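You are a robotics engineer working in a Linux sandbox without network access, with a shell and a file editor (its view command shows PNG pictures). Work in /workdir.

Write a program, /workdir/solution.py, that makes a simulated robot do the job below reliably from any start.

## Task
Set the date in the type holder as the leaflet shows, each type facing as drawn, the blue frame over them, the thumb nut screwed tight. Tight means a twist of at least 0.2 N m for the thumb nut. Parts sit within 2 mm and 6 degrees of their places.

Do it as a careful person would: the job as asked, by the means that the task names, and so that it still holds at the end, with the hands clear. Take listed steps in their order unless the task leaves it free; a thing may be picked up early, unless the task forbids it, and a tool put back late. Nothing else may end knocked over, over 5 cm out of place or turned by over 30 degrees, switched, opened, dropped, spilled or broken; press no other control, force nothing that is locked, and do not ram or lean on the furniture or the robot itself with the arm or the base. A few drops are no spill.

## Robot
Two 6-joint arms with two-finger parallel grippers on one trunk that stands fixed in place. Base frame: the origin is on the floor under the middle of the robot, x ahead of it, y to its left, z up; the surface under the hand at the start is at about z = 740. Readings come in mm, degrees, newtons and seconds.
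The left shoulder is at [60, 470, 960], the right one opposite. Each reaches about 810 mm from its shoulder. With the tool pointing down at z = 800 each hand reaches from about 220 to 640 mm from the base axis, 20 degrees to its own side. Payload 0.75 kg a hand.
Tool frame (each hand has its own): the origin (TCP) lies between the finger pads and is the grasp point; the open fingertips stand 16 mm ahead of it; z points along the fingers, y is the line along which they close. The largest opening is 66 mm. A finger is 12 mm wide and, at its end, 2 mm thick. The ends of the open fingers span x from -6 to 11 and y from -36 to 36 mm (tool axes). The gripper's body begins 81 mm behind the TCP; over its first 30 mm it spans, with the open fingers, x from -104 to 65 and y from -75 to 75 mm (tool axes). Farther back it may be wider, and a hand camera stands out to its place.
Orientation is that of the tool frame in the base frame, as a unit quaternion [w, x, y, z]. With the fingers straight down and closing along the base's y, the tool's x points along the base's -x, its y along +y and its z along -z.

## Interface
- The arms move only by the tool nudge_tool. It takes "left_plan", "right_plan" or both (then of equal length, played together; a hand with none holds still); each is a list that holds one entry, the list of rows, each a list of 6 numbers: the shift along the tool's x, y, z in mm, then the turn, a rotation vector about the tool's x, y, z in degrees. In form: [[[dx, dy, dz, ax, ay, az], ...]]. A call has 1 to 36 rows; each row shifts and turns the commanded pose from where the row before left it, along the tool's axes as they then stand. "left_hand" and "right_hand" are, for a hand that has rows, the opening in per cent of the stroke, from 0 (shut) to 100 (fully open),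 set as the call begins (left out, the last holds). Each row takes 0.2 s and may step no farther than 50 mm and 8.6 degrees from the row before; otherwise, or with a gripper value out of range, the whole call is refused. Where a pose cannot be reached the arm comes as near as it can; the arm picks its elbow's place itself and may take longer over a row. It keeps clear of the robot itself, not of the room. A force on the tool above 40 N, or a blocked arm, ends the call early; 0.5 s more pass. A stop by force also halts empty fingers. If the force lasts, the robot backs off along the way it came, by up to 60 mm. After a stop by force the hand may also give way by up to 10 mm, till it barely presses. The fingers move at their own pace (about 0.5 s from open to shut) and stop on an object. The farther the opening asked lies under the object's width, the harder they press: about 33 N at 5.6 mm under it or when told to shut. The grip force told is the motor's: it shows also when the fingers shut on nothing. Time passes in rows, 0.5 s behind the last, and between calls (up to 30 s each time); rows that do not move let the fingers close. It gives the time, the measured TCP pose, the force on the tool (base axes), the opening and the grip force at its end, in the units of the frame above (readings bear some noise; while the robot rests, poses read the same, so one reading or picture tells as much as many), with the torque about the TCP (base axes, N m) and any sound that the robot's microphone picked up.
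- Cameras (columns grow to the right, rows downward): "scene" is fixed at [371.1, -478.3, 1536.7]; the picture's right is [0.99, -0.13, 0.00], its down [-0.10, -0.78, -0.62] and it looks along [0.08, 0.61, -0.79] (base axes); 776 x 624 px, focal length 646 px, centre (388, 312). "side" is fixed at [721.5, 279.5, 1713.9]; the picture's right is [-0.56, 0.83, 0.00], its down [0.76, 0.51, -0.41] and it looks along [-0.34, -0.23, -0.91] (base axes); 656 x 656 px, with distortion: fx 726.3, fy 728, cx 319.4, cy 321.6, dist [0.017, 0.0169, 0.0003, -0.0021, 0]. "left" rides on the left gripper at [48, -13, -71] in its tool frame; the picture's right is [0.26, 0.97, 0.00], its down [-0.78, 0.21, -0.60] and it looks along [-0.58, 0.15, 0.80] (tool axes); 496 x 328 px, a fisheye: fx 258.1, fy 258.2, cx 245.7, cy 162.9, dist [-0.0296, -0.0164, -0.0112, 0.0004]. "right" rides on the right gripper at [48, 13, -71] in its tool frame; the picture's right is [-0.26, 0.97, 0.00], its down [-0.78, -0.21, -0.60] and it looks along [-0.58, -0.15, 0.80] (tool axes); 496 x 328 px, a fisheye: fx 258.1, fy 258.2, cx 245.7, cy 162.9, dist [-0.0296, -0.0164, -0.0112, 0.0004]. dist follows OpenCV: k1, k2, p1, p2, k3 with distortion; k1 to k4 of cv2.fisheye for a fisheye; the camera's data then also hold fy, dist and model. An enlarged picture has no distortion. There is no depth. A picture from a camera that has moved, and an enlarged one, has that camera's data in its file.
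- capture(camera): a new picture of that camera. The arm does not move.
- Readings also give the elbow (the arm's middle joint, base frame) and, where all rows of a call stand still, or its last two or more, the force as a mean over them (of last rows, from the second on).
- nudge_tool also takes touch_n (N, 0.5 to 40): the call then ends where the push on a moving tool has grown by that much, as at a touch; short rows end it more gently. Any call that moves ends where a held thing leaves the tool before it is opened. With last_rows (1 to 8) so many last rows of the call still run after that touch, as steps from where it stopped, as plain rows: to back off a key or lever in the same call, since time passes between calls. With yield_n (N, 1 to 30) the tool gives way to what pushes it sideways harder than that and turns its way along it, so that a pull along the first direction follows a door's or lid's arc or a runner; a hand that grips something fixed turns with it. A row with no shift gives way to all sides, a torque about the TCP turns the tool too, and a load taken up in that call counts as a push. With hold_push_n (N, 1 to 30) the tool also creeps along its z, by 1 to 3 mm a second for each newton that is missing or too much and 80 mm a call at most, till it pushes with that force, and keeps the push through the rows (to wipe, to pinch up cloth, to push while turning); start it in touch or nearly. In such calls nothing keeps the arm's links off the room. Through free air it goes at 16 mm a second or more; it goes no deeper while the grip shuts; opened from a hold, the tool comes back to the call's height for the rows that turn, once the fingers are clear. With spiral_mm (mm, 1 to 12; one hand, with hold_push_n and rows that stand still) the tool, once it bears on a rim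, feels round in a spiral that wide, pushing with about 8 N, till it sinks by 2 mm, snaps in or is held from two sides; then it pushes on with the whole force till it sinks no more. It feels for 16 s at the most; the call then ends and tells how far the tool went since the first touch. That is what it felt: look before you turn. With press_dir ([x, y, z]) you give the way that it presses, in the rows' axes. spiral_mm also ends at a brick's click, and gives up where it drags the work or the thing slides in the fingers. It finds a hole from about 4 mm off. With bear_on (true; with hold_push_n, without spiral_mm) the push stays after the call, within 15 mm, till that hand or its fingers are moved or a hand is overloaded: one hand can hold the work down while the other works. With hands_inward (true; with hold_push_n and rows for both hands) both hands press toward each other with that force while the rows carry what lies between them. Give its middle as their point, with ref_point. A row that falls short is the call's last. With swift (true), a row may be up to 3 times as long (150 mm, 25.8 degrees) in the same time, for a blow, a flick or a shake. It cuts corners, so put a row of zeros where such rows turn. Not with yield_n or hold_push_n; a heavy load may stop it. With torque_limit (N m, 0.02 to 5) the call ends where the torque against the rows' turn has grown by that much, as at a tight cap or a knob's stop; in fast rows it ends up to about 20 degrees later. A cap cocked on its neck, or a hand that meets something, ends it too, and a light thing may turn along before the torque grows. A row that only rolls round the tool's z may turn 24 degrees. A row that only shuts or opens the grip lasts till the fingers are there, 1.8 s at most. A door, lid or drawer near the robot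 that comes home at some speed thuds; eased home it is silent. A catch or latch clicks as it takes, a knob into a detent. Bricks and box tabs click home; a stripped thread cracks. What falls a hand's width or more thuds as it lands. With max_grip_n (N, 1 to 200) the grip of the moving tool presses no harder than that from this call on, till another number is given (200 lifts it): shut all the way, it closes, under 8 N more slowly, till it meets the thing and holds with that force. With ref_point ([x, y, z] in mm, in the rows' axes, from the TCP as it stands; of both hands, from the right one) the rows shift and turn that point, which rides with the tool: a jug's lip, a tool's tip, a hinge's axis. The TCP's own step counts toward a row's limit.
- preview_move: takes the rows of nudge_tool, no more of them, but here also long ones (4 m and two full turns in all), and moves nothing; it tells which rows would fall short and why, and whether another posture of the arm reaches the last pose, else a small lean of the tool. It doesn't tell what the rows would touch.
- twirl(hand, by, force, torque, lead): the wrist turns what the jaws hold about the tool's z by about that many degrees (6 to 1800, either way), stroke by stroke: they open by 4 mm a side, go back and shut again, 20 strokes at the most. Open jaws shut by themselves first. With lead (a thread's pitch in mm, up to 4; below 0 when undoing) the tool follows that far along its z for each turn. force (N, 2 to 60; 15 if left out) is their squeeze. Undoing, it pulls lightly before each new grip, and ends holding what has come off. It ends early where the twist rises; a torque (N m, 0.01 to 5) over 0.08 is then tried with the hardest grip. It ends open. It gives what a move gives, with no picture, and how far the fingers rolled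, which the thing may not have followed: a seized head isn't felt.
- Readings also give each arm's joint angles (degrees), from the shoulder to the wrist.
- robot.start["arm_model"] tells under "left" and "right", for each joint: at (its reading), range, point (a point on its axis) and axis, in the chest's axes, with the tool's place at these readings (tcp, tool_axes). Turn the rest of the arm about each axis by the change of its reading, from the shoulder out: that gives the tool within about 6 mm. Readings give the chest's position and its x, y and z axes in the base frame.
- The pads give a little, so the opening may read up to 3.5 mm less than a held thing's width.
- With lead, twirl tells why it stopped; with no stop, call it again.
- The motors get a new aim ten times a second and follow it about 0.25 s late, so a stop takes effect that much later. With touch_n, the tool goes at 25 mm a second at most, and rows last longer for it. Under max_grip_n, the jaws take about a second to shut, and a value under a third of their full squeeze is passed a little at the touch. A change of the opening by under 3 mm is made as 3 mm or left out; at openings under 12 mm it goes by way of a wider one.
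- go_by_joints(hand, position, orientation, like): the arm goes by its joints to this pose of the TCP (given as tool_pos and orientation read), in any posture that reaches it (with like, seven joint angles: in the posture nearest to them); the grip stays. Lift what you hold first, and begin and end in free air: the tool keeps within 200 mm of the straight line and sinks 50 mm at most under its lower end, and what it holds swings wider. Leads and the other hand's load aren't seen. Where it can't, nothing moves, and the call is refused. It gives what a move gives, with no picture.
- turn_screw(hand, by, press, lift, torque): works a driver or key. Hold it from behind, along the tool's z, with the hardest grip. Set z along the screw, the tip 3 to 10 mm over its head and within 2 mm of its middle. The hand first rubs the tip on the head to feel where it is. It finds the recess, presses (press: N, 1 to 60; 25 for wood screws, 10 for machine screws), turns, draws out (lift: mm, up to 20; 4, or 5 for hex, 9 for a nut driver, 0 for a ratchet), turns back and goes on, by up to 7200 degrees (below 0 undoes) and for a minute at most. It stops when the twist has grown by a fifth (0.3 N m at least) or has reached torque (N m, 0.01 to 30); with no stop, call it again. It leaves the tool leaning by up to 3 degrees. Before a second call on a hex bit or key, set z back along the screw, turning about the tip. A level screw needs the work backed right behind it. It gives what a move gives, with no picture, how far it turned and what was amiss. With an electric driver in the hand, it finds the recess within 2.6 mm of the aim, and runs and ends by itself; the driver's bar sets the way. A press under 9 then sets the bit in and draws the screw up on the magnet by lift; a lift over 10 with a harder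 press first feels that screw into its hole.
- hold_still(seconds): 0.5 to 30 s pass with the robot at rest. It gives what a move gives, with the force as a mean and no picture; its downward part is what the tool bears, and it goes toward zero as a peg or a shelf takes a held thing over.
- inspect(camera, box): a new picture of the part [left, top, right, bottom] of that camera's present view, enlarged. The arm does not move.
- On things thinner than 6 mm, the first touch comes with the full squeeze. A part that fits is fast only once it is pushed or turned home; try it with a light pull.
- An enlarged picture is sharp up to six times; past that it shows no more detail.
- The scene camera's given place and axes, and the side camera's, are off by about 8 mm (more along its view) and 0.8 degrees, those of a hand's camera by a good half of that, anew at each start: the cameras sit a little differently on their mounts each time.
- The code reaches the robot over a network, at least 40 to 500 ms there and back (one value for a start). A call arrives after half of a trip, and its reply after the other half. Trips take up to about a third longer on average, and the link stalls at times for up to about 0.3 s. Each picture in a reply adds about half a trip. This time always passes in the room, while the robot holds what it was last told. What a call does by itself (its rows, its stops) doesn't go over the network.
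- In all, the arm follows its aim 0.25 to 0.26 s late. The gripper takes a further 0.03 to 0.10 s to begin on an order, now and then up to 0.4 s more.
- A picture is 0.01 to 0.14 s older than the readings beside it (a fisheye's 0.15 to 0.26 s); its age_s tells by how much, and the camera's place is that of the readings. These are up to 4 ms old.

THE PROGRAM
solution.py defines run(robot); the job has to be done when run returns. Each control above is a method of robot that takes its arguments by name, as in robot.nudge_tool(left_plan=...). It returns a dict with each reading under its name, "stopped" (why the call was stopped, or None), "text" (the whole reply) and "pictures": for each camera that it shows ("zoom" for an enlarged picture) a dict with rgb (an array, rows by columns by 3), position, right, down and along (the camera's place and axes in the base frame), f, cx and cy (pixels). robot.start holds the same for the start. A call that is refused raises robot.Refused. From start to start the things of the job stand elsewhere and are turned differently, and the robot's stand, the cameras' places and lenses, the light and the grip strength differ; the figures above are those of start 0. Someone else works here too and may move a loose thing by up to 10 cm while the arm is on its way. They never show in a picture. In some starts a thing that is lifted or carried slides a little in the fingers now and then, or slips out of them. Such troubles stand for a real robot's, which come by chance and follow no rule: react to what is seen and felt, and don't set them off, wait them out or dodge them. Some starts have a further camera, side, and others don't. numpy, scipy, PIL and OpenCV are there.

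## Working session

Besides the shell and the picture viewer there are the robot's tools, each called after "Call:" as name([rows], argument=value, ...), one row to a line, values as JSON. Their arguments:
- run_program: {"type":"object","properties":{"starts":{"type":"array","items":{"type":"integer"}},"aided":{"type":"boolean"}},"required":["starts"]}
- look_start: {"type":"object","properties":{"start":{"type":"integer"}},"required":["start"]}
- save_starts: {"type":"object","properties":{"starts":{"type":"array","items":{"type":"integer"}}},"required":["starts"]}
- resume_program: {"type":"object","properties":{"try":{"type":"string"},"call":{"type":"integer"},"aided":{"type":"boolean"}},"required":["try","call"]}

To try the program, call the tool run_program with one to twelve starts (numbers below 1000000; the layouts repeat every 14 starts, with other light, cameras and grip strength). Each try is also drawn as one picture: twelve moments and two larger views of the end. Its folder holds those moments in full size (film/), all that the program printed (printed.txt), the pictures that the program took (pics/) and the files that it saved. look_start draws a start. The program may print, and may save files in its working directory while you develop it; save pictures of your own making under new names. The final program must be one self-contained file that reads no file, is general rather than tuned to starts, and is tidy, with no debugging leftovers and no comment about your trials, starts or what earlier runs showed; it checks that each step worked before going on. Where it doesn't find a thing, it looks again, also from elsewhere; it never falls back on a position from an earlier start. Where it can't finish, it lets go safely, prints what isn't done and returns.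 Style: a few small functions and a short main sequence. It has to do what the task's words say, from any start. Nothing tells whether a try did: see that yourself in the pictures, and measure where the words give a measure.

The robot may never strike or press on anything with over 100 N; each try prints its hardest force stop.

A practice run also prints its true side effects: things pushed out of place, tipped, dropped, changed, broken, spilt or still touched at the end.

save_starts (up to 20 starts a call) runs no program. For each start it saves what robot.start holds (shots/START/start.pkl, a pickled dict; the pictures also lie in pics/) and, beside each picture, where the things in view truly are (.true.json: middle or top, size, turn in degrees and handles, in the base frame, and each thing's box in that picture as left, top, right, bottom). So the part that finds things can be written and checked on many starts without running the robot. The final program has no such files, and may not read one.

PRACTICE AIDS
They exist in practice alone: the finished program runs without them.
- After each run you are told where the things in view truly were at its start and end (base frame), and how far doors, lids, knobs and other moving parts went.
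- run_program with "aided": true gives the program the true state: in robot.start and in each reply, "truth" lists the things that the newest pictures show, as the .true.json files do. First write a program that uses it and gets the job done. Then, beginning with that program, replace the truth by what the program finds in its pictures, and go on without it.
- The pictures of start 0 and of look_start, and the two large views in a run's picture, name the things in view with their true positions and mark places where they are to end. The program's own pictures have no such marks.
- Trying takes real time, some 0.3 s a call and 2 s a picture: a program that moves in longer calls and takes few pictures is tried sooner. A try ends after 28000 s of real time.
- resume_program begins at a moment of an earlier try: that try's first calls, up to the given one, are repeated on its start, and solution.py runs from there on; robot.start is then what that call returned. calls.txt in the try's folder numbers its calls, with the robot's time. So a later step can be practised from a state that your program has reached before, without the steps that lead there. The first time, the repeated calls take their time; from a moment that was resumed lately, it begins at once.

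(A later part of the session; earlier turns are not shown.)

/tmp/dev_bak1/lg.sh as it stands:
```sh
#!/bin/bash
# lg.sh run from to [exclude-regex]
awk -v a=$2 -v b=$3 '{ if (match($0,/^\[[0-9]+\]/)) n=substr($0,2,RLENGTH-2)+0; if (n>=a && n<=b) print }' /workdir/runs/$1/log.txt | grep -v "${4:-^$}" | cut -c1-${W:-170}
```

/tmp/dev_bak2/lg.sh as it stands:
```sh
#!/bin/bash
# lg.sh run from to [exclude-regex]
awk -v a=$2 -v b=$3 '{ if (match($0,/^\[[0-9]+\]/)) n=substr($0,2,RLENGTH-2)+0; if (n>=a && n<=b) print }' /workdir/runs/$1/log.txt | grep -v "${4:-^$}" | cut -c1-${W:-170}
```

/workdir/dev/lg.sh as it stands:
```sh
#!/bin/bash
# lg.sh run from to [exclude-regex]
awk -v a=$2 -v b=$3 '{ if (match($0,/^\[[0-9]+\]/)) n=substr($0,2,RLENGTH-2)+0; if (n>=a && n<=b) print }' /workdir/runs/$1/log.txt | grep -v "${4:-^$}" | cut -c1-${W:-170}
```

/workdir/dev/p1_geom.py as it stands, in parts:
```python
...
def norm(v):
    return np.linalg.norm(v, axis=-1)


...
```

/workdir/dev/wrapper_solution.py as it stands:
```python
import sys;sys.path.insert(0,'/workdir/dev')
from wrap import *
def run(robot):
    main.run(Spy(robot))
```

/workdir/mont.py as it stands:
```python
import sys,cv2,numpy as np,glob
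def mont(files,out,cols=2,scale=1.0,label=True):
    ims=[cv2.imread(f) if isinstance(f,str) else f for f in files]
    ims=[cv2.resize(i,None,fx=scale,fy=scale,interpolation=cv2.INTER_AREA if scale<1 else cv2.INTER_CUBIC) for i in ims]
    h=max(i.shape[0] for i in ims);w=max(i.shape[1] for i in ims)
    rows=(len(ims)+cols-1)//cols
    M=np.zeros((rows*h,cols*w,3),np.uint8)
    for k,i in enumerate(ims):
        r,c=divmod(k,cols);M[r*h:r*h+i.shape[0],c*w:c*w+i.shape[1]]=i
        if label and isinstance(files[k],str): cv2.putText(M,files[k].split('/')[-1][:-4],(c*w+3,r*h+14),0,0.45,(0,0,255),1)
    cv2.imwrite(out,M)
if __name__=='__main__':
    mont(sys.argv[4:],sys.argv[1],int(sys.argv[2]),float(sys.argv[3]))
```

```bash
cd /workdir; for s in 63 65 61 68; do echo == $s; grep "MOVE\|FAILED\|dragged\|stroke" runs/034_start$s/log.txt | cut -c1-130; done
```

```text
== 63
[31] MOVE 0 fit TYPE 2 [ 420.9 -226.8  754.5] right 5.20 0.00 19.30 [44.5  0.  12.   0.   0.   0. ]
[72] MOVE 1 set_down TYPE 7 [547.4  -6.1 754.5] left 57.97 40.00 19.30 [ 330.   20.  740.   -0.   -0. -100.]
[100] MOVE 1 fit TYPE 7 [326.3  19.2 754.5] right 22.16 0.00 19.30 [26.  0. 12.  0.  0.  0.]
[137] MOVE 2 set_down TYPE 1 [623.1 -80.8 754.5] right 45.26 40.00 19.30 [ 450. -200.  740.    0.    0.  120.]
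[166] MOVE 2 fit TYPE 1 [ 448.2 -201.9  754.5] right 14.85 0.00 19.30 [-1.1  0.  12.   0.   0.   0. ]
[202] MOVE 3 fit TYPE 2 [ 338.6 -260.2  754.5] right 20.45 0.00 19.30 [-19.6   0.   12.    0.    0.    0. ]
[239] MOVE 4 set_down TYPE K [ 729.3 -366.8  754.5] right 53.57 40.00 15.40 [ 430. -360.  740.    0.    0.    0.]
[242] FAILED a part has been moved
[265] MOVE 4 set_down TYPE K [ 719.1 -353.4  754.5] right 79.83 30.00 15.40 [ 430. -360.  740.    0.    0.   60.]
[293] MOVE 4 fit TYPE K [ 438.3 -357.4  754.5] right 5.20 0.00 19.30 [-44.6   0.   12.    0.    0.    0. ]
[326] MOVE 5 fit FRAME None [572.7 212.6 758.5] left 70.30 20.00 41.40 [ 0.  0. 25.  0.  0.  0.]
[372] MOVE 6 fit NUT None [338.3 125.  746. ] left 12.13 0.00 27 [ 88.    0.   37.7  -0.   -0.  -90. ]
[427] stroke 9.95 False False 25.10 144.90 [314.1 -44.4 799.2] [3.0, -6.2, 5.7]
[439] stroke 8.50 False False 25.10 154.57 [316.7 -45.1 798.2] [-1.4, -3.0, -0.1]
[447] stroke 7.60 False False 25.10 135.29 [315.7 -41.8 796.8] [-0.9, 1.6, -0.6]
[454] stroke 6.59 False False 27.00 127.89 [315.2 -34.4 793.9] [-0.3, 0.4, -0.5]
[461] stroke 5.71 False False 27.00 145.36 [318.  -27.7 793.9] [-1.1, 1.1, -0.1]
[470] stroke 4.32 False False 25.10 132.43 [317.2 -23.5 791.9] [0.2, -1.2, 0.6]
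[480] stroke 3.60 False True 25.10 124.59 [317.  -16.7 791.5] [-1.8, 2.3, 0.3]
[487] stroke 2.52 True True 25.10 -137.57 [322.5 -11.1 793. ] [0.0, 0.3, 0.1]
[496] stroke 2.73 True True 25.10 -131.91 [322.  -13.7 792.7] [-0.9, 0.7, 0.0]
[504] stroke 2.64 True True 25.10 -132.66 [322.2 -12.9 792.4] [-1.2, 2.1, -1.0]
[512] stroke 2.60 True True 25.10 -133.40 [322.7 -11.  790.9] [-0.4, 0.7, -0.6]
[519] stroke 2.48 True True 25.10 -132.86 [322.3 -12.6 791.2] [1.4, -0.3, -0.5]
== 65
[31] MOVE 0 set_down TYPE 2 [ 623.7 -107.4  754.5] right 34.24 20.00 15.40 [ 390.  -80.  740.   -0.   -0. -160.]
[34] FAILED a part is not where it was
[61] MOVE 0 set_down TYPE 2 [672.7 -81.8 754.5] right 66.34 50.00 15.40 [ 450. -400.  740.   -0.   -0. -160.]
[98] MOVE 0 fit TYPE 2 [ 450.3 -397.9  754.5] right 22.05 0.00 19.30 [44.5  0.  12.   0.   0.   0. ]
[139] MOVE 1 set_down TYPE 7 [ 745.6 -248.5  754.5] right 100.61 50.00 15.40 [ 470. -420.  740.   -0.   -0. -140.]
[167] MOVE 1 fit TYPE 7 [ 476.8 -429.4  754.5] right 34.87 0.00 19.30 [26.  0. 12.  0.  0.  0.]
[208] MOVE 2 fit TYPE 1 [ 421.9 -281.6  754.5] right 30.40 0.00 19.30 [-1.1  0.  12.   0.   0.   0. ]
[253] MOVE 3 set_down TYPE None [ 596.  -158.5  748. ] right 284.10 10.00 27.40 [ 434.9 -293.6  748.   -83.7   58.6   83.7]
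[284] MOVE 3 set_down TYPE 2 [ 438.1 -284.8  748. ] right 78.18 20.00 19.30 [ 429.3 -395.8  742.3   11.9   14.1  -79.4]
[316] MOVE 3 fit TYPE 2 [ 439.9 -392.3  754.5] right 35.62 0.00 19.30 [-19.6   0.   12.    0.    0.    0. ]
[356] MOVE 4 fit TYPE K [ 422.2 -159.3  754.5] right 24.56 0.00 19.30 [-44.6   0.   12.    0.    0.    0. ]
[398] MOVE 5 fit FRAME None [516.8 261.1 758.5] left 20.00 0.00 41.40 [ 0.  0. 25.  0.  0.  0.]
[437] MOVE 6 set_down NUT None [612.2  70.8 746. ] left 103.66 30.00 27 [ 410. -120.  740.    0.    0.  -40.]
[462] MOVE 6 fit NUT None [ 413.8 -122.2  746. ] right 32.20 0.00 27 [  88.     0.    37.7   -0.    -0.  -150. ]
[514] stroke 8.42 False False 25.10 144.33 [459.3 -47.5 799.1] [13.1, 12.0, 0.3]
[522] stroke 6.16 False False 25.10 153.34 [459.3 -46.7 798.4] [5.0, 5.3, 1.0]
[531] stroke 5.21 False False 25.20 135.34 [459.1 -46.9 796.4] [-8.9, -9.9, 0.6]
[538] stroke 4.24 False False 25.10 156.76 [455.8 -50.8 796.2] [-5.6, -8.4, 0.3]
[550] stroke 3.33 False False 27.00 149.27 [455.5 -51.4 795.1] [6.2, 6.2, 0.3]
[562] stroke 2.21 False False 25.20 137.12 [453.5 -56.  793.1] [-6.6, -6.1, 1.2]
[572] stroke 1.12 False True 25.20 76.89 [451.7 -58.4 792. ] [-6.9, -7.0, 0.7]
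[581] stroke -0.04 True False 26.50 -70.77 [443.1 -51.7 793. ] [-4.6, -2.7, -0.3]
[589] stroke 0.68 True False 23.40 -64.36 [444.1 -48.2 792. ] [9.5, 12.6, 1.0]
[601] stroke 0.63 True False 25.40 -64.06 [451.  -46.1 793.3] [-3.3, -3.2, -1.8]
[612] stroke 0.82 True False 13.00 -65.42 [465.1 -64.1 791.9] [-1.1, -5.1, 4.7]
[620] stroke 0.49 True False 24.20 -65.60 [463.  -56.6 790. ] [7.4, 3.5, 6.5]
[631] stroke 0.38 True False 0.00 -84.61 [470.9 -64.  794.3] [-7.8, -8.6, -0.3]
[642] stroke 0.43 True False 25.40 -65.28 [462.4 -54.2 793.8] [0.6, -3.0, 0.0]
[651] stroke -1.00 True False 13.00 -64.92 [467.6 -61.7 790.7] [-4.4, -7.7, -3.4]
[661] stroke 0.33 True False 26.60 -64.12 [459.9 -42.8 790.5] [11.4, 10.9, 1.9]
[662] FAILED the nut did not get tight
[685] MOVE 6 drag shape None [404.3  28.3 760.5] left 6.42 0.00 47.60 [400.4  -6.2 740.    0.   -0.  -48.8]
[706] dragged (1.62 1.64)
[729] MOVE 6 tighten NUT None [469.3 -65.2 773.1] right 0.00 0.00 27 [ 88.    0.   37.7   0.    0.  -30. ]
[739] stroke 2.72 False True 25.30 -133.21 [428.6 -69.7 790.8] [-2.8, -2.1, -0.3]
[750] stroke 2.22 True True 25.20 -132.01 [426.  -69.2 792.5] [-1.1, -3.0, 0.6]
== 61
[30] MOVE 0 fit TYPE 2 [347.  -43.4 754.5] left 17.16 0.00 19.30 [44.5  0.  12.   0.   0.   0. ]
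[66] MOVE 1 fit TYPE 7 [568.9 124.2 754.5] left 54.17 10.00 19.30 [26.  0. 12.  0.  0.  0.]
[115] MOVE 2 set_down TYPE 1 [617.3  53.1 754.5] left 60.25 40.00 15.40 [370.  60. 740.   0.   0. -20.]
[141] MOVE 2 fit TYPE 1 [377.4  59.  754.5] left 14.85 0.00 19.30 [-1.1  0.  12.   0.   0.   0. ]
[175] MOVE 3 set_down TYPE 2 [ 654.3 -203.9  754.5] right 41.06 20.00 19.30 [390.   0. 740.   0.   0.  60.]
[202] MOVE 3 fit TYPE 2 [396.2  -5.5 754.5] left 21.91 0.00 19.30 [-19.6   0.   12.    0.    0.    0. ]
[218] FAILED the left arm was stopped: stopped in row 6 (left hand): the held thing left the tool; the commanded pose is now the m
[244] MOVE 3 fit TYPE 2 [403.3  -0.1 754.5] left 22.31 0.00 19.30 [-19.6   0.   12.    0.    0.    0. ]
[278] MOVE 4 set_down TYPE K [ 461.8 -182.8  754.5] right 10.81 0.00 19.30 [370. -20. 740.   0.   0. 180.]
[303] MOVE 4 fit TYPE K [370.8 -23.9 754.5] left 10.53 0.00 19.30 [-44.6   0.   12.    0.    0.    0. ]
[344] MOVE 5 fit FRAME None [590.2 354.3 758.5] left 20.00 0.00 41.40 [ 0.  0. 25.  0.  0.  0.]
[383] MOVE 6 drag shape None [490.6 156.  760.5] left 4.02 0.00 47.60 [475.6 153.5 740.   -0.   -0.  -90. ]
[403] dragged (5.91 0.96)
[420] MOVE 6 fit NUT None [385.2 143.3 746. ] left 12.00 0.00 27 [88.   0.  37.7  0.   0.  90. ]
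[453] FAILED a part is not where it was
[474] MOVE 6 tighten NUT None [473.6  61.9 781.8] left 0.00 0.00 27 [ 88.    0.   37.7   0.    0.  -30. ]
[485] stroke 4.51 False False 25.20 136.01 [462.4  74.3 792.6] [0.2, -1.5, 5.2]
[496] stroke 3.59 False False 27.00 130.75 [457.   74.1 795.1] [2.8, -5.1, 0.0]
[503] stroke 2.48 False False 27.00 147.37 [451.8  75.1 793.9] [-0.4, -3.2, 0.9]
[512] stroke 1.43 False False 24.80 135.03 [447.1  75.3 792.3] [-3.1, 2.2, 0.7]
[520] stroke 0.16 False False 25.20 145.90 [440.8  76.3 791.5] [-5.9, 3.9, 0.5]
[528] stroke -0.09 False False 24.80 156.54 [436.8  76.9 791.2] [1.5, -2.7, -0.5]
[537] stroke -1.46 False True 24.80 35.47 [434.4  75.2 790. ] [-3.1, 5.0, 0.4]
[547] stroke -2.27 True False 0.00 -65.66 [445.7  85.9 791.2] [5.2, -5.2, -0.3]
[559] FAILED the fingers did not close on the nut
[592] MOVE 6 tighten NUT None [434.1  57.9 774.3] left -0.00 0.00 27 [ 88.    0.   37.7   0.    0.  -30. ]
[603] stroke -0.18 False True 25.20 -91.85 [435.9  75.8 789.8] [-1.4, 2.2, 0.2]
[610] stroke -0.14 True False 0.00 -63.17 [435.9  77.8 792.9] [-2.9, 3.2, -0.3]
[614] FAILED the nut is not on the stud
[638] MOVE 6 tighten NUT None [420.6  57.  774.2] left 0.00 0.00 27 [ 88.    0.   37.7   0.    0.  -30. ]
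[650] stroke -0.08 False True 26.30 -129.41 [416.3  72.  790. ] [0.0, 0.4, -0.2]
[660] stroke -0.37 True True 25.20 -90.15 [414.4  69.  790.6] [-2.1, 2.3, 0.7]
== 68
[31] MOVE 0 set_down TYPE 2 [ 683.5 -337.6  754.5] right 26.03 20.00 15.40 [ 490. -420.  740.   -0.   -0. -160.]
[61] MOVE 0 fit TYPE 2 [ 490.8 -436.7  754.5] right 5.20 0.00 19.30 [44.5  0.  12.   0.   0.   0. ]
[100] MOVE 1 fit TYPE 7 [ 346.9 -238.3  754.5] right 20.45 0.00 19.30 [26.  0. 12.  0.  0.  0.]
[132] MOVE 2 fit TYPE 1 [ 511.8 -117.2  754.5] right 29.14 10.00 19.30 [-1.1  0.  12.   0.   0.   0. ]
[171] MOVE 3 set_down TYPE 2 [635.8  51.4 754.5] left 81.19 40.00 15.40 [450. 180. 740.   0.   0. 180.]
[199] MOVE 3 fit TYPE 2 [457.8 184.5 754.5] left 19.05 0.00 19.30 [-19.6   0.   12.    0.    0.    0. ]
[243] MOVE 4 fit TYPE K [ 413.7 -195.8  754.5] right 59.75 20.00 19.30 [-44.6   0.   12.    0.    0.    0. ]
[274] MOVE 5 fit FRAME None [632.2 226.4 758.5] left 54.63 20.00 41.40 [  0.   0.  25.   0.   0. 180.]
[310] FAILED the part does not sit in its seat
[335] MOVE 5 fit FRAME None [421.6  49.1 781.3] left 24.98 16.37 41.40 [ 0.  0. 25.  0.  0.  0.]
[346] FAILED the fingers did not close on the part as planned
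[370] MOVE 5 fit FRAME None [410.3  41.4 789.3] left 25.35 17.84 41.40 [  0.   0.  25.   0.   0. 180.]
[403] MOVE 6 fit NUT None [499.8 246.1 746. ] left 23.15 0.00 27 [88.   0.  37.7  0.   0.   0. ]
[439] FAILED a part is not where it was
[460] MOVE 6 tighten NUT None [321.3   7.3 781.6] left 10.81 0.00 27 [ 88.    0.   37.7   0.    0.  150. ]
[470] stroke 5.29 False False 26.60 136.18 [300.4 -10.7 793.9] [1.5, -3.5, 7.9]
[481] stroke 4.44 False False 26.60 155.03 [299.8  -7.8 792.6] [-1.5, 0.0, 2.2]
[493] stroke 3.69 False False 24.80 143.74 [298.5  -4.6 793.3] [-1.3, -0.1, 2.3]
[502] stroke 2.38 False False 24.80 153.68 [295.2   0.1 789.9] [-3.6, 5.7, -0.2]
[513] stroke 1.43 False False 24.80 134.78 [295.8   0.6 790.6] [1.5, -5.1, 1.2]
[521] stroke 0.50 False False 26.60 129.81 [292.7   6.2 790. ] [-3.5, 5.6, 0.4]
[528] stroke 0.55 False True 24.80 62.61 [294.1   8.8 790.1] [0.1, -0.4, 0.9]
[537] stroke -1.06 True True 24.80 -115.25 [295.2  11.  789.1] [0.8, -1.0, 0.0]
```

```bash
cd /workdir; W=190 dev/lg.sh 034_start65 560 662 | grep -v "^\[[0-9]*\] examine"; ls runs/034_start65/film
```

```text
[562] stroke 2.21 False False 25.20 137.12 [453.5 -56.  793.1] [-6.6, -6.1, 1.2]
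[566] sight 155 right NUT 0.83 gap 41.20 in tool [-3.1 -0.5 21.3] moved [ -2.4  -3.3  -1.1   0.    0.  -10.2]
[572] REPLY nudge_tool stopped in row 28 (right hand): the torque grew by the amount asked; the commanded pose is now the measured one
[572] stroke 1.12 False True 25.20 76.89 [451.7 -58.4 792. ] [-6.9, -7.0, 0.7]
[576] sight 156 right NUT 0.80 gap 41.20 in tool [-3.8 -1.  21.4] moved [-3.9 -4.  -1.2  0.  -0.   2.2]
[581] stroke -0.04 True False 26.50 -70.77 [443.1 -51.7 793. ] [-4.6, -2.7, -0.3]
[585] sight 157 right NUT 0.71 gap 41.30 in tool [14.2  8.7 21.9] moved [ 3.3  2.5  0.7  0.  -0.  -6.9]
[589] stroke 0.68 True False 23.40 -64.36 [444.1 -48.2 792. ] [9.5, 12.6, 1.0]
[593] sight 158 right NUT 0.76 gap 45.40 in tool [15.3 12.  19. ] moved [ 4.2  2.  -0.1  0.  -0.   0.4]
[601] stroke 0.63 True False 25.40 -64.06 [451.  -46.1 793.3] [-3.3, -3.2, -1.8]
[605] sight 159 right NUT 0.73 gap 43.40 in tool [14.1  9.4 21.4] moved [ 2.9  1.5  0.2  0.  -0.   0.7]
[612] stroke 0.82 True False 13.00 -65.42 [465.1 -64.1 791.9] [-1.1, -5.1, 4.7]
[616] sight 160 right NUT 0.84 gap 41.00 in tool [ 0.3  0.  20.3] moved [ 1.   1.3 -0.3  0.  -0.   0.5]
[620] stroke 0.49 True False 24.20 -65.60 [463.  -56.6 790. ] [7.4, 3.5, 6.5]
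[624] sight 161 right NUT 0.76 gap 41.20 in tool [-0.   1.3 18.1] moved [ 0.8  0.  -0.1  0.  -0.  -0.9]
[631] REPLY nudge_tool stopped in row 27 (right hand): the held thing left the tool; the commanded pose is now the measured one
[631] stroke 0.38 True False 0.00 -84.61 [470.9 -64.  794.3] [-7.8, -8.6, -0.3]
[635] sight 162 right NUT 0.80 gap 41.00 in tool [-14.8 -13.   24.1] moved [-0.   0.3  0.   0.  -0.   0.8]
[642] stroke 0.43 True False 25.40 -65.28 [462.4 -54.2 793.8] [0.6, -3.0, 0.0]
[646] sight 163 right NUT 0.70 gap 41.40 in tool [-0.5 -1.1 23.8] moved [ 1.   1.1 -1.4  0.  -0.  -1.2]
[651] stroke -1.00 True False 13.00 -64.92 [467.6 -61.7 790.7] [-4.4, -7.7, -3.4]
[655] sight 164 right NUT 0.82 gap 41.00 in tool [-0.7 -5.1 22.5] moved [ 0.6  1.8  1.3  0.   0.  -0. ]
[661] stroke 0.33 True False 26.60 -64.12 [459.9 -42.8 790.5] [11.4, 10.9, 1.9]
[662] FAILED the nut did not get tight
00_0s.png
01_66s.png
02_134s.png
03_290s.png
04_435s.png
05_523s.png
06_653s.png
07_806s.png
08_1047s.png
09_1264s.png
10_1360s.png
11_1460s.png
```

```bash
cd /workdir; sed -n 570,584p runs/034_start65/calls.txt; grep -h "grip_force" -r runs/034_start65/printed.txt | head -2; cat > solution.py <<'E'
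import numpy as np
def run(robot):
    s=robot.start
    side=min(('left','right'),key=lambda k:s[k+'_tool_pos'][2])
    def show(r,o=''):
        print(o,r[side+'_joint angles'][-1],r[side+'_tool_pos'],'tq',r[side+'_ft_torque'][2],'F',r[side+'_contact_force'],'gap',r[side+'_finger_gap'],r[side+'_grip_force'],r['stopped'] and r['stopped'][:70] or '');return r
    def go(rows,**o):
        return show(robot.nudge_tool(**{side+'_plan':[rows]},**o),o or '')
    Z=[[0.0]*6]
    go(Z*3)
    for k in range(20):
        go([[0,0,0,0,0,1.5]]*2+Z*3)
E
```

```text
570 1050.7 s nudge_tool
571 1052.4 s nudge_tool
572 1062.4 s nudge_tool
573 1064.2 s nudge_tool
574 1064.9 s go_by_joints
575 1071.1 s nudge_tool
576 1071.2 s inspect
577 1072.0 s nudge_tool
578 1072.8 s nudge_tool
579 1073.5 s nudge_tool
580 1075.3 s nudge_tool
581 1085.1 s nudge_tool
582 1087.2 s nudge_tool
583 1088.0 s go_by_joints
584 1091.0 s nudge_tool
```

Call:
resume_program(try="034_start65", call=580)

```text
start 65: the program ran to its end; ended at 1108 s after 21 calls; force stops 0; side effects: date nut is still touched; picture: runs/035_start65/film.png
truly, at the start (base frame, mm): type holder middle [364.0, 33.0, 761.0], turned -38.0 degrees; figure one type middle [378.0, -284.0, 755.0], turned -28.0 degrees; letter kay type middle [380.0, -160.0, 755.0], turned 104.0 degrees; figure two type middle [556.0, -165.0, 748.0], turned 50.0 degrees; figure seven type middle [690.0, -238.0, 755.0], turned 145.0 degrees; figure two type middle [575.0, -102.0, 755.0], turned 98.0 degrees; blue clamp frame middle [476.0, 261.0, 758.0], turned -62.0 degrees; thumb nut middle [566.0, 74.0, 746.0], turned 131.0 degrees; figure five type middle [488.0, -206.0, 763.0], turned -91.0 degrees; type board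 middle [516.0, -276.0, 744.0], turned -91.0 degrees; figure three type middle [545.0, -276.0, 763.0], turned -91.0 degrees; frame rest middle [476.0, 261.0, 748.0], turned -62.0 degrees
truly, at the end (base frame, mm): type holder middle [359.0, 28.0, 761.0], turned -43.0 degrees; figure one type middle [383.0, 6.0, 767.0], turned -43.0 degrees; letter kay type middle [351.0, 36.0, 767.0], turned -43.0 degrees; figure two type middle [369.0, 18.0, 767.0], turned -43.0 degrees; figure seven type middle [402.0, -13.0, 767.0], turned -43.0 degrees; figure two type middle [415.0, -26.0, 767.0], turned -43.0 degrees; blue clamp frame middle [383.0, 5.0, 768.0], turned 136.0 degrees; thumb nut middle [447.0, -55.0, 776.0], turned -154.0 degrees; figure five type middle [487.0, -207.0, 763.0], turned -90.0 degrees; type board middle [516.0, -277.0, 744.0], turned -91.0 degrees; figure three type middle [545.0, -276.0, 763.0], turned -91.0 degrees; date type leaflet middle [746.0, 21.0, 873.0], turned -86.0 degrees; frame rest middle [476.0, 261.0, 748.0], turned -62.0 degrees
 -142.9 [446.8, -58.0, 792.3] tq 0.17 F [-4.3, -5.5, 0.3] gap 25.8 21.0 
 -140.0 [446.7, -57.9, 792.3] tq 0.37 F [-10.4, -11.5, 0.4] gap 25.8 21.0 
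 -137.4 [446.6, -57.8, 792.3] tq 0.42 F [1.8, 1.3, 0.1] gap 26.0 21.1 
 -134.3 [446.6, -57.6, 792.3] tq 0.4 F [-2.8, -3.2, -0.3] gap 26.4 21.5 
 -131.5 [447.1, -57.6, 792.3] tq 0.4 F [8.6, 8.4, 0.1] gap 26.6 21.1 
 -128.2 [447.9, -57.5, 792.4] tq 0.3 F [7.9, 8.3, 0.0] gap 26.8 21.2 
 -125.2 [447.0, -57.2, 792.6] tq 0.3 F [-0.5, -1.7, 0.4] gap 27.0 21.2 
 -122.1 [447.5, -57.1, 792.6] tq 0.32 F [3.9, 3.7, 0.6] gap 27.0 21.0 
 -119.0 [446.9, -57.1, 792.7] tq 0.21 F [-5.5, -6.7, 0.0] gap 27.0 21.1 
 -116.1 [446.7, -56.9, 792.7] tq 0.21 F [-1.0, -0.9, -0.3] gap 26.9 20.3 
 -113.1 [446.7, -56.8, 792.7] tq 0.2 F [-0.4, 1.0, 1.2] gap 26.8 20.8 
 -109.7 [447.3, -56.9, 792.7] tq 0.17 F [7.6, 8.5, 0.9] gap 26.5 20.6 
 -107.0 [447.0, -56.6, 792.6] tq 0.1 F [-5.7, -6.1, -0.6] gap 26.2 20.7 
 -104.0 [447.1, -56.6, 792.6] tq 0.1 F [3.8, 4.5, 1.1] gap 25.9 20.9 
 -100.8 [446.7, -56.1, 792.6] tq 0.08 F [-4.9, -4.1, 0.2] gap 25.4 21.0 
 -98.4 [446.8, -56.1, 792.6] tq 0.34 F [-2.5, -3.5, -0.6] gap 25.2 21.2 
 -95.5 [446.2, -56.2, 792.8] tq 0.43 F [-4.2, -5.7, 0.3] gap 25.3 21.1 
 -92.9 [446.2, -56.1, 792.8] tq 0.5 F [-0.3, -0.8, 0.4] gap 25.3 21.0 
 -89.5 [446.0, -55.9, 792.7] tq 0.45 F [-2.1, -0.5, -0.3] gap 25.7 21.4 
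 -86.3 [446.0, -55.5, 792.8] tq 0.43 F [-0.9, -0.7, -0.3] gap 26.2 21.0 
 -83.5 [445.8, -55.4, 792.8] tq 0.4 F [-2.0, -1.2, 0.6] gap 26.4 21.2
```

```bash
cat /workdir/runs/035_start65/printed.txt | head -8
```

```text
 -142.9 [446.8, -58.0, 792.3] tq 0.17 F [-4.3, -5.5, 0.3] gap 25.8 21.0 
 -140.0 [446.7, -57.9, 792.3] tq 0.37 F [-10.4, -11.5, 0.4] gap 25.8 21.0 
 -137.4 [446.6, -57.8, 792.3] tq 0.42 F [1.8, 1.3, 0.1] gap 26.0 21.1 
 -134.3 [446.6, -57.6, 792.3] tq 0.4 F [-2.8, -3.2, -0.3] gap 26.4 21.5 
 -131.5 [447.1, -57.6, 792.3] tq 0.4 F [8.6, 8.4, 0.1] gap 26.6 21.1 
 -128.2 [447.9, -57.5, 792.4] tq 0.3 F [7.9, 8.3, 0.0] gap 26.8 21.2 
 -125.2 [447.0, -57.2, 792.6] tq 0.3 F [-0.5, -1.7, 0.4] gap 27.0 21.2 
 -122.1 [447.5, -57.1, 792.6] tq 0.32 F [3.9, 3.7, 0.6] gap 27.0 21.0 
```

```bash
cd /workdir; cp dev/wrapper_solution.py solution.py; W=175 dev/lg.sh 034_start61 436 453; echo; W=175 dev/lg.sh 034_start68 274 346 "examine.*\(TYPE\|NUT\|BOARD\|REST\|LEAF\)"; echo;  W=175 dev/lg.sh 034_start68 428 439
```

```text
[438] load 128 left NUT 0.83 gap 24.80 in tool [ 0.3 -0.  19.6]
[438] sight 129 left shape 0.73 gap 24.80 in tool [-89.4  12.9  90. ] moved [ 0.4  0.8 -1.1 -0.   0.  -0.2]
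[438] hover 30 [ 0.1 -2.5  2.7 -0.1 -0.3 -0.4]
[442] load 130 left NUT 0.81 gap 24.80 in tool [ 0.5 -0.1 19.2]
[442] sight 131 left shape 0.72 gap 24.80 in tool [-85.4  11.3  65.3] moved [ 0.8 -1.   1.  -0.  -0.  -0.1]
[442] hover 8 [-0.   1.  -0.3  0.5  0.   0.4]
[446] press 2.22 [ 0.4 -0.4  2.2 -0.2 -0.2 -0. ]
[447] press 1.62 [ 0.5 -1.4  1.6 -0.2 -0.1  0.1]
[453] sight 132 left shape 0.60 gap 33.80 in tool [-34.4 -78.1  83.5] moved [-2.4 -1.6 -0.   0.   0.   0.8]
[453] FAILED a part is not where it was

[274] examine 84 shape 0.97 None [ 406.5   34.3  749.5    0.     0.8 -157.8]
[274] MOVE 5 fit FRAME None [632.2 226.4 758.5] left 54.63 20.00 41.40 [  0.   0.  25.   0.   0. 180.]
[278] sight 85 left FRAME 0.98 gap 64.10 in tool [-1.3  5.8 87.5] moved [-5.2 -5.   1.2 -0.   0.   0.7]
[280] sight 86 left FRAME 0.93 gap 64.10 in tool [ 2.6 -0.2 43.5] moved [ 0.8 -1.9  0.9  0.  -0.  -0.1]
[284] sight 87 left FRAME 0.85 gap 56.20 in tool [-0.5  0.3 21.1] moved [ 0.3  1.1 -1.1  0.   0.   0. ]
[289] grip 41.00 41.40 [ 0.1 -0.3  0.2  0.  -0.1  0.2]
[292] load 88 left FRAME 0.96 gap 41.00 in tool [ 0.9  0.2 18.4]
[292] sight 89 left shape 0.85 gap 41.00 in tool [-28.1   3.9  98.1] moved [-0.1  1.1 -1.  -0.   0.  -0.1]
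[295] load 90 left FRAME 0.96 gap 41.00 in tool [ 0.7  0.2 18.3]
[295] sight 91 left shape 0.88 gap 41.00 in tool [-24.    2.1  83.5] moved [ 0.3 -0.3 -0.5  0.  -0.  -0.1]
[295] hover 43 [-0.6 -0.3  1.7 -0.1 -0.2 -0.1]
[298] load 92 left FRAME 0.86 gap 41.00 in tool [ 0.9  0.1 18.5]
[298] sight 93 left shape 0.85 gap 41.00 in tool [-14.9   1.3  59.7] moved [ 0.2 -0.1  1.  -0.   0.   0.2]
[298] hover 21 [-0.5 -0.1 -1.9 -0.2 -0.4 -0.2]
[303] press 14.65 [ 0.6 -1.  14.7 -0.  -0.2 -0.4]
[304] press 7.36 [ 0.2 -0.2  7.4  0.2 -0.1 -0.3]
[305] press 1.18 [ 0.3 -0.1  1.2  0.2  0.  -0.3]
[306] press 0.58 [ 0.6 -1.1  0.6 -0.2 -0.  -0.2]
[310] sight 94 left shape 0.87 gap 50.00 in tool [-6.6  2.2 70.7] moved [-0.2 -0.4 -0.6 -0.  -0.   0. ]
[310] sight 95 left FRAME 0.96 gap 50.00 in tool [ 4.5  1.2 45.3] moved [-0.9 -0.9  2.6  0.   0.  -0.1]
[310] FAILED the part does not sit in its seat
[315] examine 97 shape 0.76 None [ 408.2   31.7  754.2    0.6    2.3 -158.3]
[316] examine 98 FRAME 0.60 None None
[317] examine 99 FRAME 0.60 None None
[326] sight 106 left shape 0.56 gap 65.90 in tool [-21.3  -3.5 128.8]
[326] BEARING left 0.56 27.10 0.00 112.18 [18.1 21.6  2.1] [ 0.   1.4 -0.7]
[329] examine 107 FRAME 0.60 None None
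[330] examine 108 FRAME 0.60 None None
[332] LOOK left [465.8  63.9 887.9 177.3  -0.   31.3]
[334] examine 109 FRAME 0.74 None [420.9  48.  776.5 -16.4   1.1  22.5]
[335] MOVE 5 fit FRAME None [421.6  49.1 781.3] left 24.98 16.37 41.40 [ 0.  0. 25.  0.  0.  0.]
[338] sight 110 left FRAME 0.68 gap 65.90 in tool [18.3 -4.2 79.4] moved [13.9  8.8  0.   1.7  1.1 -0.9]
[340] sight 111 left FRAME 0.63 gap 65.90 in tool [-6.   2.4 39. ] moved [-6.3 -3.   1.2  1.2  0.7 -0.2]
[344] sight 112 left FRAME 0.63 gap 56.20 in tool [ 0.7  1.2 22.7] moved [ 1.3 -1.3 -4.   3.2 -1.4  0.4]
[346] grip 28.80 41.40 [ 0.9 -2.4  1.   0.8  0.   0.1]
[346] FAILED the fingers did not close on the part as planned

[432] press 1.80 [ 0.7 -0.1  1.8  0.2  0.  -0. ]
[433] press -1.10 [ 0.1  1.7 -1.1  0.5  0.  -0. ]
[439] sight 144 left shape 0.58 gap 33.80 in tool [ 59.8 -64.1  84.8] moved [-1.8  1.  -2.5 -0.   0.   0.8]
[439] FAILED a part is not where it was
```

```bash
cd /workdir; R=runs/034_start68; python3 mont.py v/a.png 4 0.68 runs/034_start61/o132* $R/o144* $R/o095* $R/o097* $R/o098* $R/o106* $R/o109* $R/o112*; W=150 dev/lg.sh 034_start68 347 403 "examine.*\(TYPE\|NUT\|BOARD\|REST\|LEAF\)"
```

```text
[354] examine 114 shape 0.76 None [ 407.6   31.9  752.4   -0.7    2.  -157.9]
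[355] examine 115 FRAME 0.61 None [468.4  59.1 754.2 -17.4  -7.   17.9]
[363] sight 121 left shape 0.59 gap 65.90 in tool [-23.6  -1.  130.7]
[363] BEARING left 0.59 27.36 0.00 112.18 [18.1 21.6  2.1] [ 0.   1.4 -0.7]
[367] LOOK left [461.1  40.1 899.1 173.3 -22.8  30.5]
[369] examine 122 FRAME 0.75 None [410.9  40.7 787.8 -17.7  -3.   21.1]
[370] MOVE 5 fit FRAME None [410.3  41.4 789.3] left 25.35 17.84 41.40 [  0.   0.  25.   0.   0. 180.]
[373] sight 123 left FRAME 0.85 gap 65.90 in tool [  3.7   9.7 101.2] moved [ -4.8  -0.5 -20.8   1.9   1.    0.4]
[375] sight 124 left FRAME 0.79 gap 65.90 in tool [ 0.7 -0.8 40.8] moved [ 0.3 -0.  -0.4 12.3  5.2 -0.3]
[379] sight 125 left FRAME 0.92 gap 56.20 in tool [ 3.4  1.3 20.9] moved [-0.9 -0.8  0.2  2.5  0.1 -0. ]
[381] grip 41.00 41.40 [ 0.5  0.  -0.2  0.1 -0.1  0.1]
[384] load 126 left FRAME 0.95 gap 41.00 in tool [-0.   0.1 16. ]
[384] sight 127 left shape 0.88 gap 41.00 in tool [-0.2 -1.6 87.8] moved [ 1.2 -0.  -0.  -0.   0.  -0.4]
[386] load 128 left FRAME 0.93 gap 41.00 in tool [-0.   0.1 15.9]
[386] sight 129 left shape 0.86 gap 41.00 in tool [-0.1 -0.3 82. ] moved [ 0.3  0.1  0.7  0.  -0.   0.3]
[386] hover 43 [-0.5  1.1 -1.9 -0.1  0.  -0.2]
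[391] load 130 left FRAME 0.90 gap 41.00 in tool [-0.1  0.2 16.3]
[391] sight 131 left shape 0.86 gap 41.00 in tool [ 0.1  0.6 63.7] moved [ 0.1  0.  -0.4  0.  -0.  -0.1]
[391] hover 21 [-0.1 -0.   1.4  0.3 -0.2 -0.1]
[392] press 14.99 [-0.8  0.8 15.   0.2 -0.1 -0.2]
[393] press 9.89 [-0.4 -0.6  9.9 -0.2 -0.  -0.1]
[394] press 2.39 [-0.5  0.5  2.4 -0.   0.1 -0.1]
[395] press 0.79 [-0.6 -0.9  0.8 -0.   0.1  0. ]
[399] sight 132 left shape 0.84 gap 50.00 in tool [-0.6  0.8 69.5] moved [ 0.2 -0.2 -0.5 -0.  -0.  -0.1]
[399] sight 133 left FRAME 0.93 gap 50.00 in tool [-1.1 -0.1 42. ] moved [ 0.6 -0.4  2.5  0.   0.   0.1]
[399] DONE 6
[403] examine 134 shape 0.98 None [ 407.1   33.3  749.8   -0.2    1.5 -158.1]
[403] MOVE 6 fit NUT None [499.8 246.1 746. ] left 23.15 0.00 27 [88.   0.  37.7  0.   0.   0. ]
```

View /workdir/v/a.png

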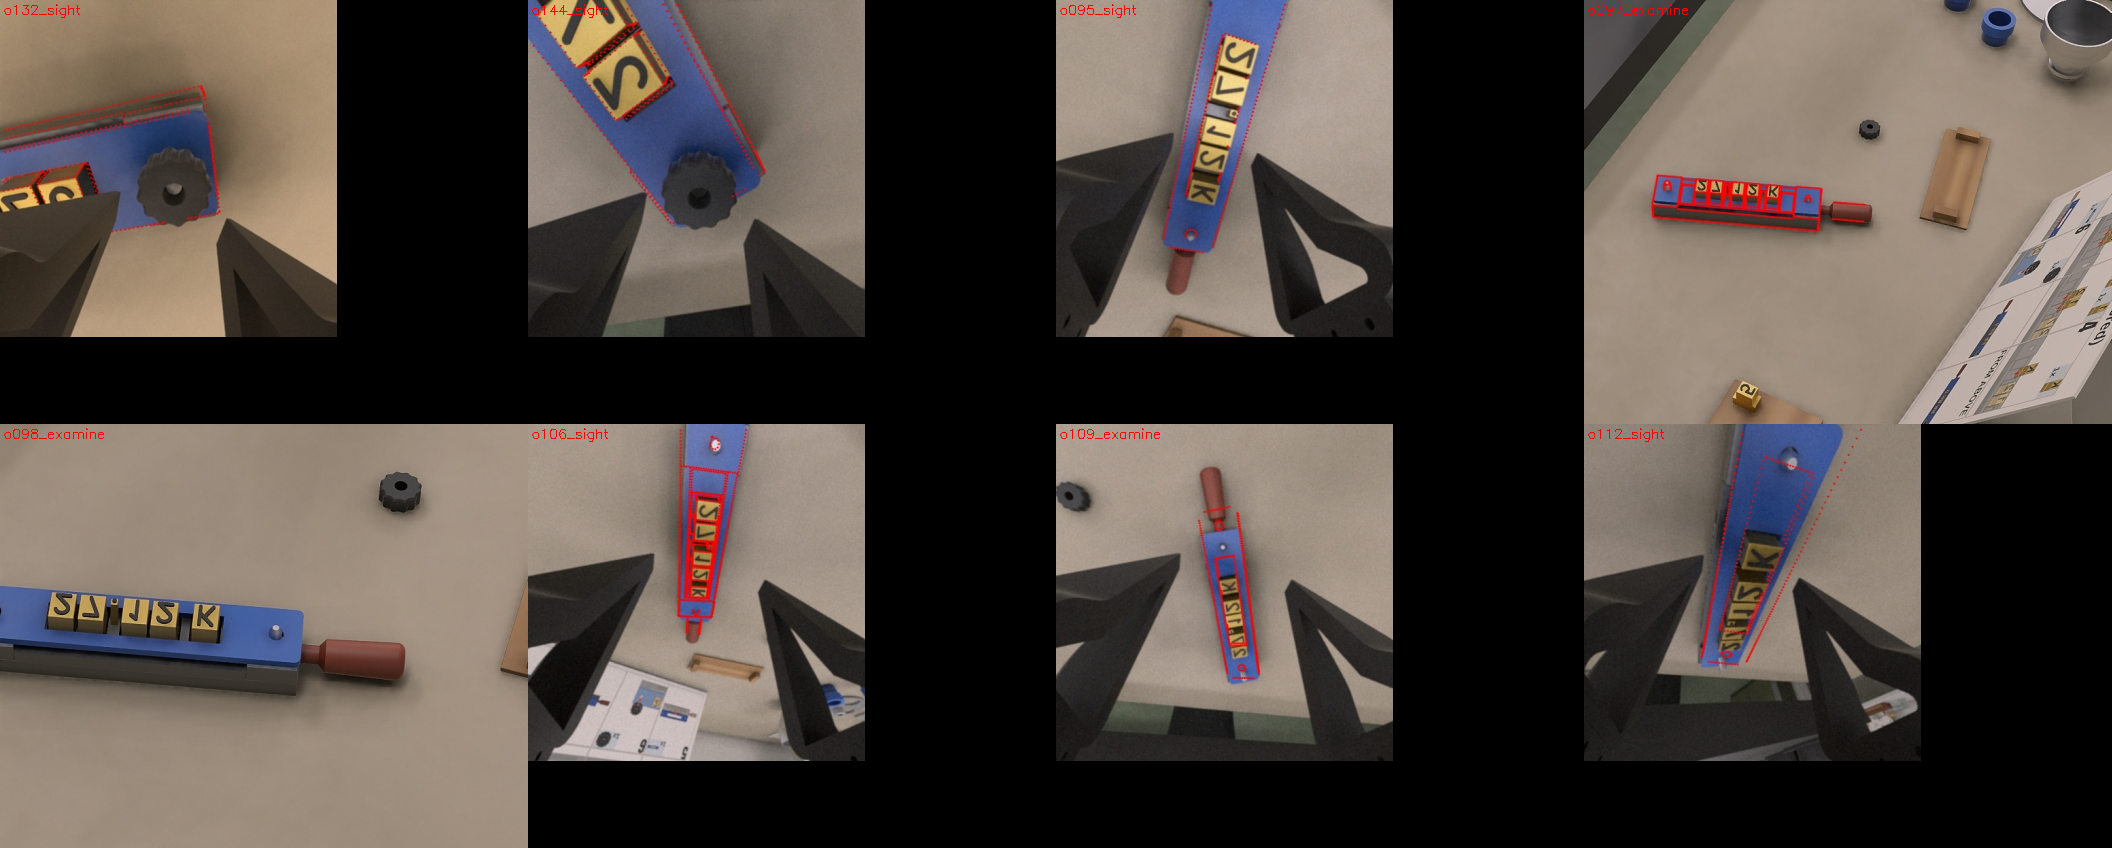

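```bash
cd /workdir; cat > /tmp/st.py <<'E'
import re,glob,sys,numpy as np
np.set_printoptions(precision=2,suppress=True,linewidth=200)
seat={};found={}
for f in sorted(glob.glob('runs/03[1-9]_*/log.txt')+glob.glob('runs/0[4-9]*/log.txt')):
    prev=None
    for l in open(f):
        m=re.match(r'\[(\d+)\] (sight|load) (\d+) \w+ (\w+) ([\d.]+) gap.*?(?:moved \[(.*)\])?$',l.strip())
        if not m: continue
        n,tag,o,sh,fo,mv=m.groups();found.setdefault((tag,sh),[]).append((float(fo),f[5:-8],o))
        if prev and prev[0]==n and prev[1]=='sight' and prev[3]=='shape' and tag=='sight' and mv: seat.setdefault(sh,[]).append([float(fo),*map(float,mv.split())])
        prev=m.groups()
for k,v in seat.items():
    v=np.array(v);print(k,len(v),'found',np.sort(v[:,0])[:4],'xy',np.sort(np.hypot(v[:,1],v[:,2]))[-5:],'z',np.sort(v[:,3]) if len(v)<12 else np.percentile(v[:,3],[0,10,50,90,100]),'ang',np.sort(np.linalg.norm(v[:,4:],axis=1))[-3:])
for k,v in found.items(): print(k,len(v),np.percentile([x[0] for x in v],[5,50]),sorted(v)[:7])
E
python3 /tmp/st.py
```

```text
TYPE 34 found [0.82 0.83 0.83 0.84] xy [0.82 0.91 0.91 1.33 1.82] z [-1.1  -0.27  0.5   1.07  3.5 ] ang [0.9  1.4  2.01]
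FRAME 7 found [0.89 0.9  0.93 0.93] xy [0.72 0.85 1.02 1.06 1.27] z [0.3 1.3 1.4 1.7 2.2 2.5 2.6] ang [0.1 0.2 0.4]
NUT 4 found [0.81 0.84 0.88 0.91] xy [0.6  0.81 1.22 1.8 ] z [-1.4 -0.7  0.1  1.3] ang [ 5.5  8.6 14. ]
('sight', 'shape') 262 [0.74 0.89] [(0.24, '031_start55', '14'), (0.56, '034_start68', '106'), (0.58, '034_start68', '144'), (0.59, '034_start68', '121'), (0.6, '034_start61', '132'), (0.66, '034_start68', '141'), (0.7, '034_start65', '145')]
('sight', 'TYPE') 252 [0.77 0.92] [(0.0, '031_start57', '17'), (0.38, '034_start65', '15'), (0.62, '034_start61', '41'), (0.64, '034_start65', '91'), (0.68, '031_start57', '171'), (0.72, '031_start57', '156'), (0.72, '031_start57', '183')]
('load', 'TYPE') 135 [0.76 0.94] [(0.57, '031_start53', '76'), (0.73, '034_start65', '34'), (0.74, '031_start57', '197'), (0.75, '031_start57', '172'), (0.75, '031_start57', '191'), (0.75, '034_start68', '18'), (0.75, '034_start68', '59')]
('sight', 'FRAME') 31 [0.66 0.92] [(0.63, '034_start68', '111'), (0.63, '034_start68', '112'), (0.68, '034_start68', '110'), (0.79, '034_start68', '124'), (0.84, '031_start53', '110'), (0.85, '034_start68', '123'), (0.85, '034_start68', '87')]
('load', 'FRAME') 21 [0.9  0.95] [(0.86, '034_start68', '92'), (0.9, '034_start68', '130'), (0.91, '034_start61', '107'), (0.91, '034_start61', '111'), (0.92, '031_start55', '121'), (0.92, '031_start55', '125'), (0.93, '031_start53', '115')]
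('sight', 'NUT') 95 [0.66 0.72] [(0.3, '034_start61', '170'), (0.65, '031_start55', '133'), (0.65, '031_start55', '145'), (0.65, '034_start61', '145'), (0.65, '034_start65', '137'), (0.66, '031_start55', '144'), (0.66, '031_start55', '148')]
('load', 'NUT') 19 [0.74 0.82] [(0.73, '031_start55', '136'), (0.74, '031_start53', '126'), (0.75, '034_start65', '134'), (0.76, '031_start55', '134'), (0.76, '031_start55', '138'), (0.79, '034_start65', '143'), (0.79, '034_start68', '142')]
```

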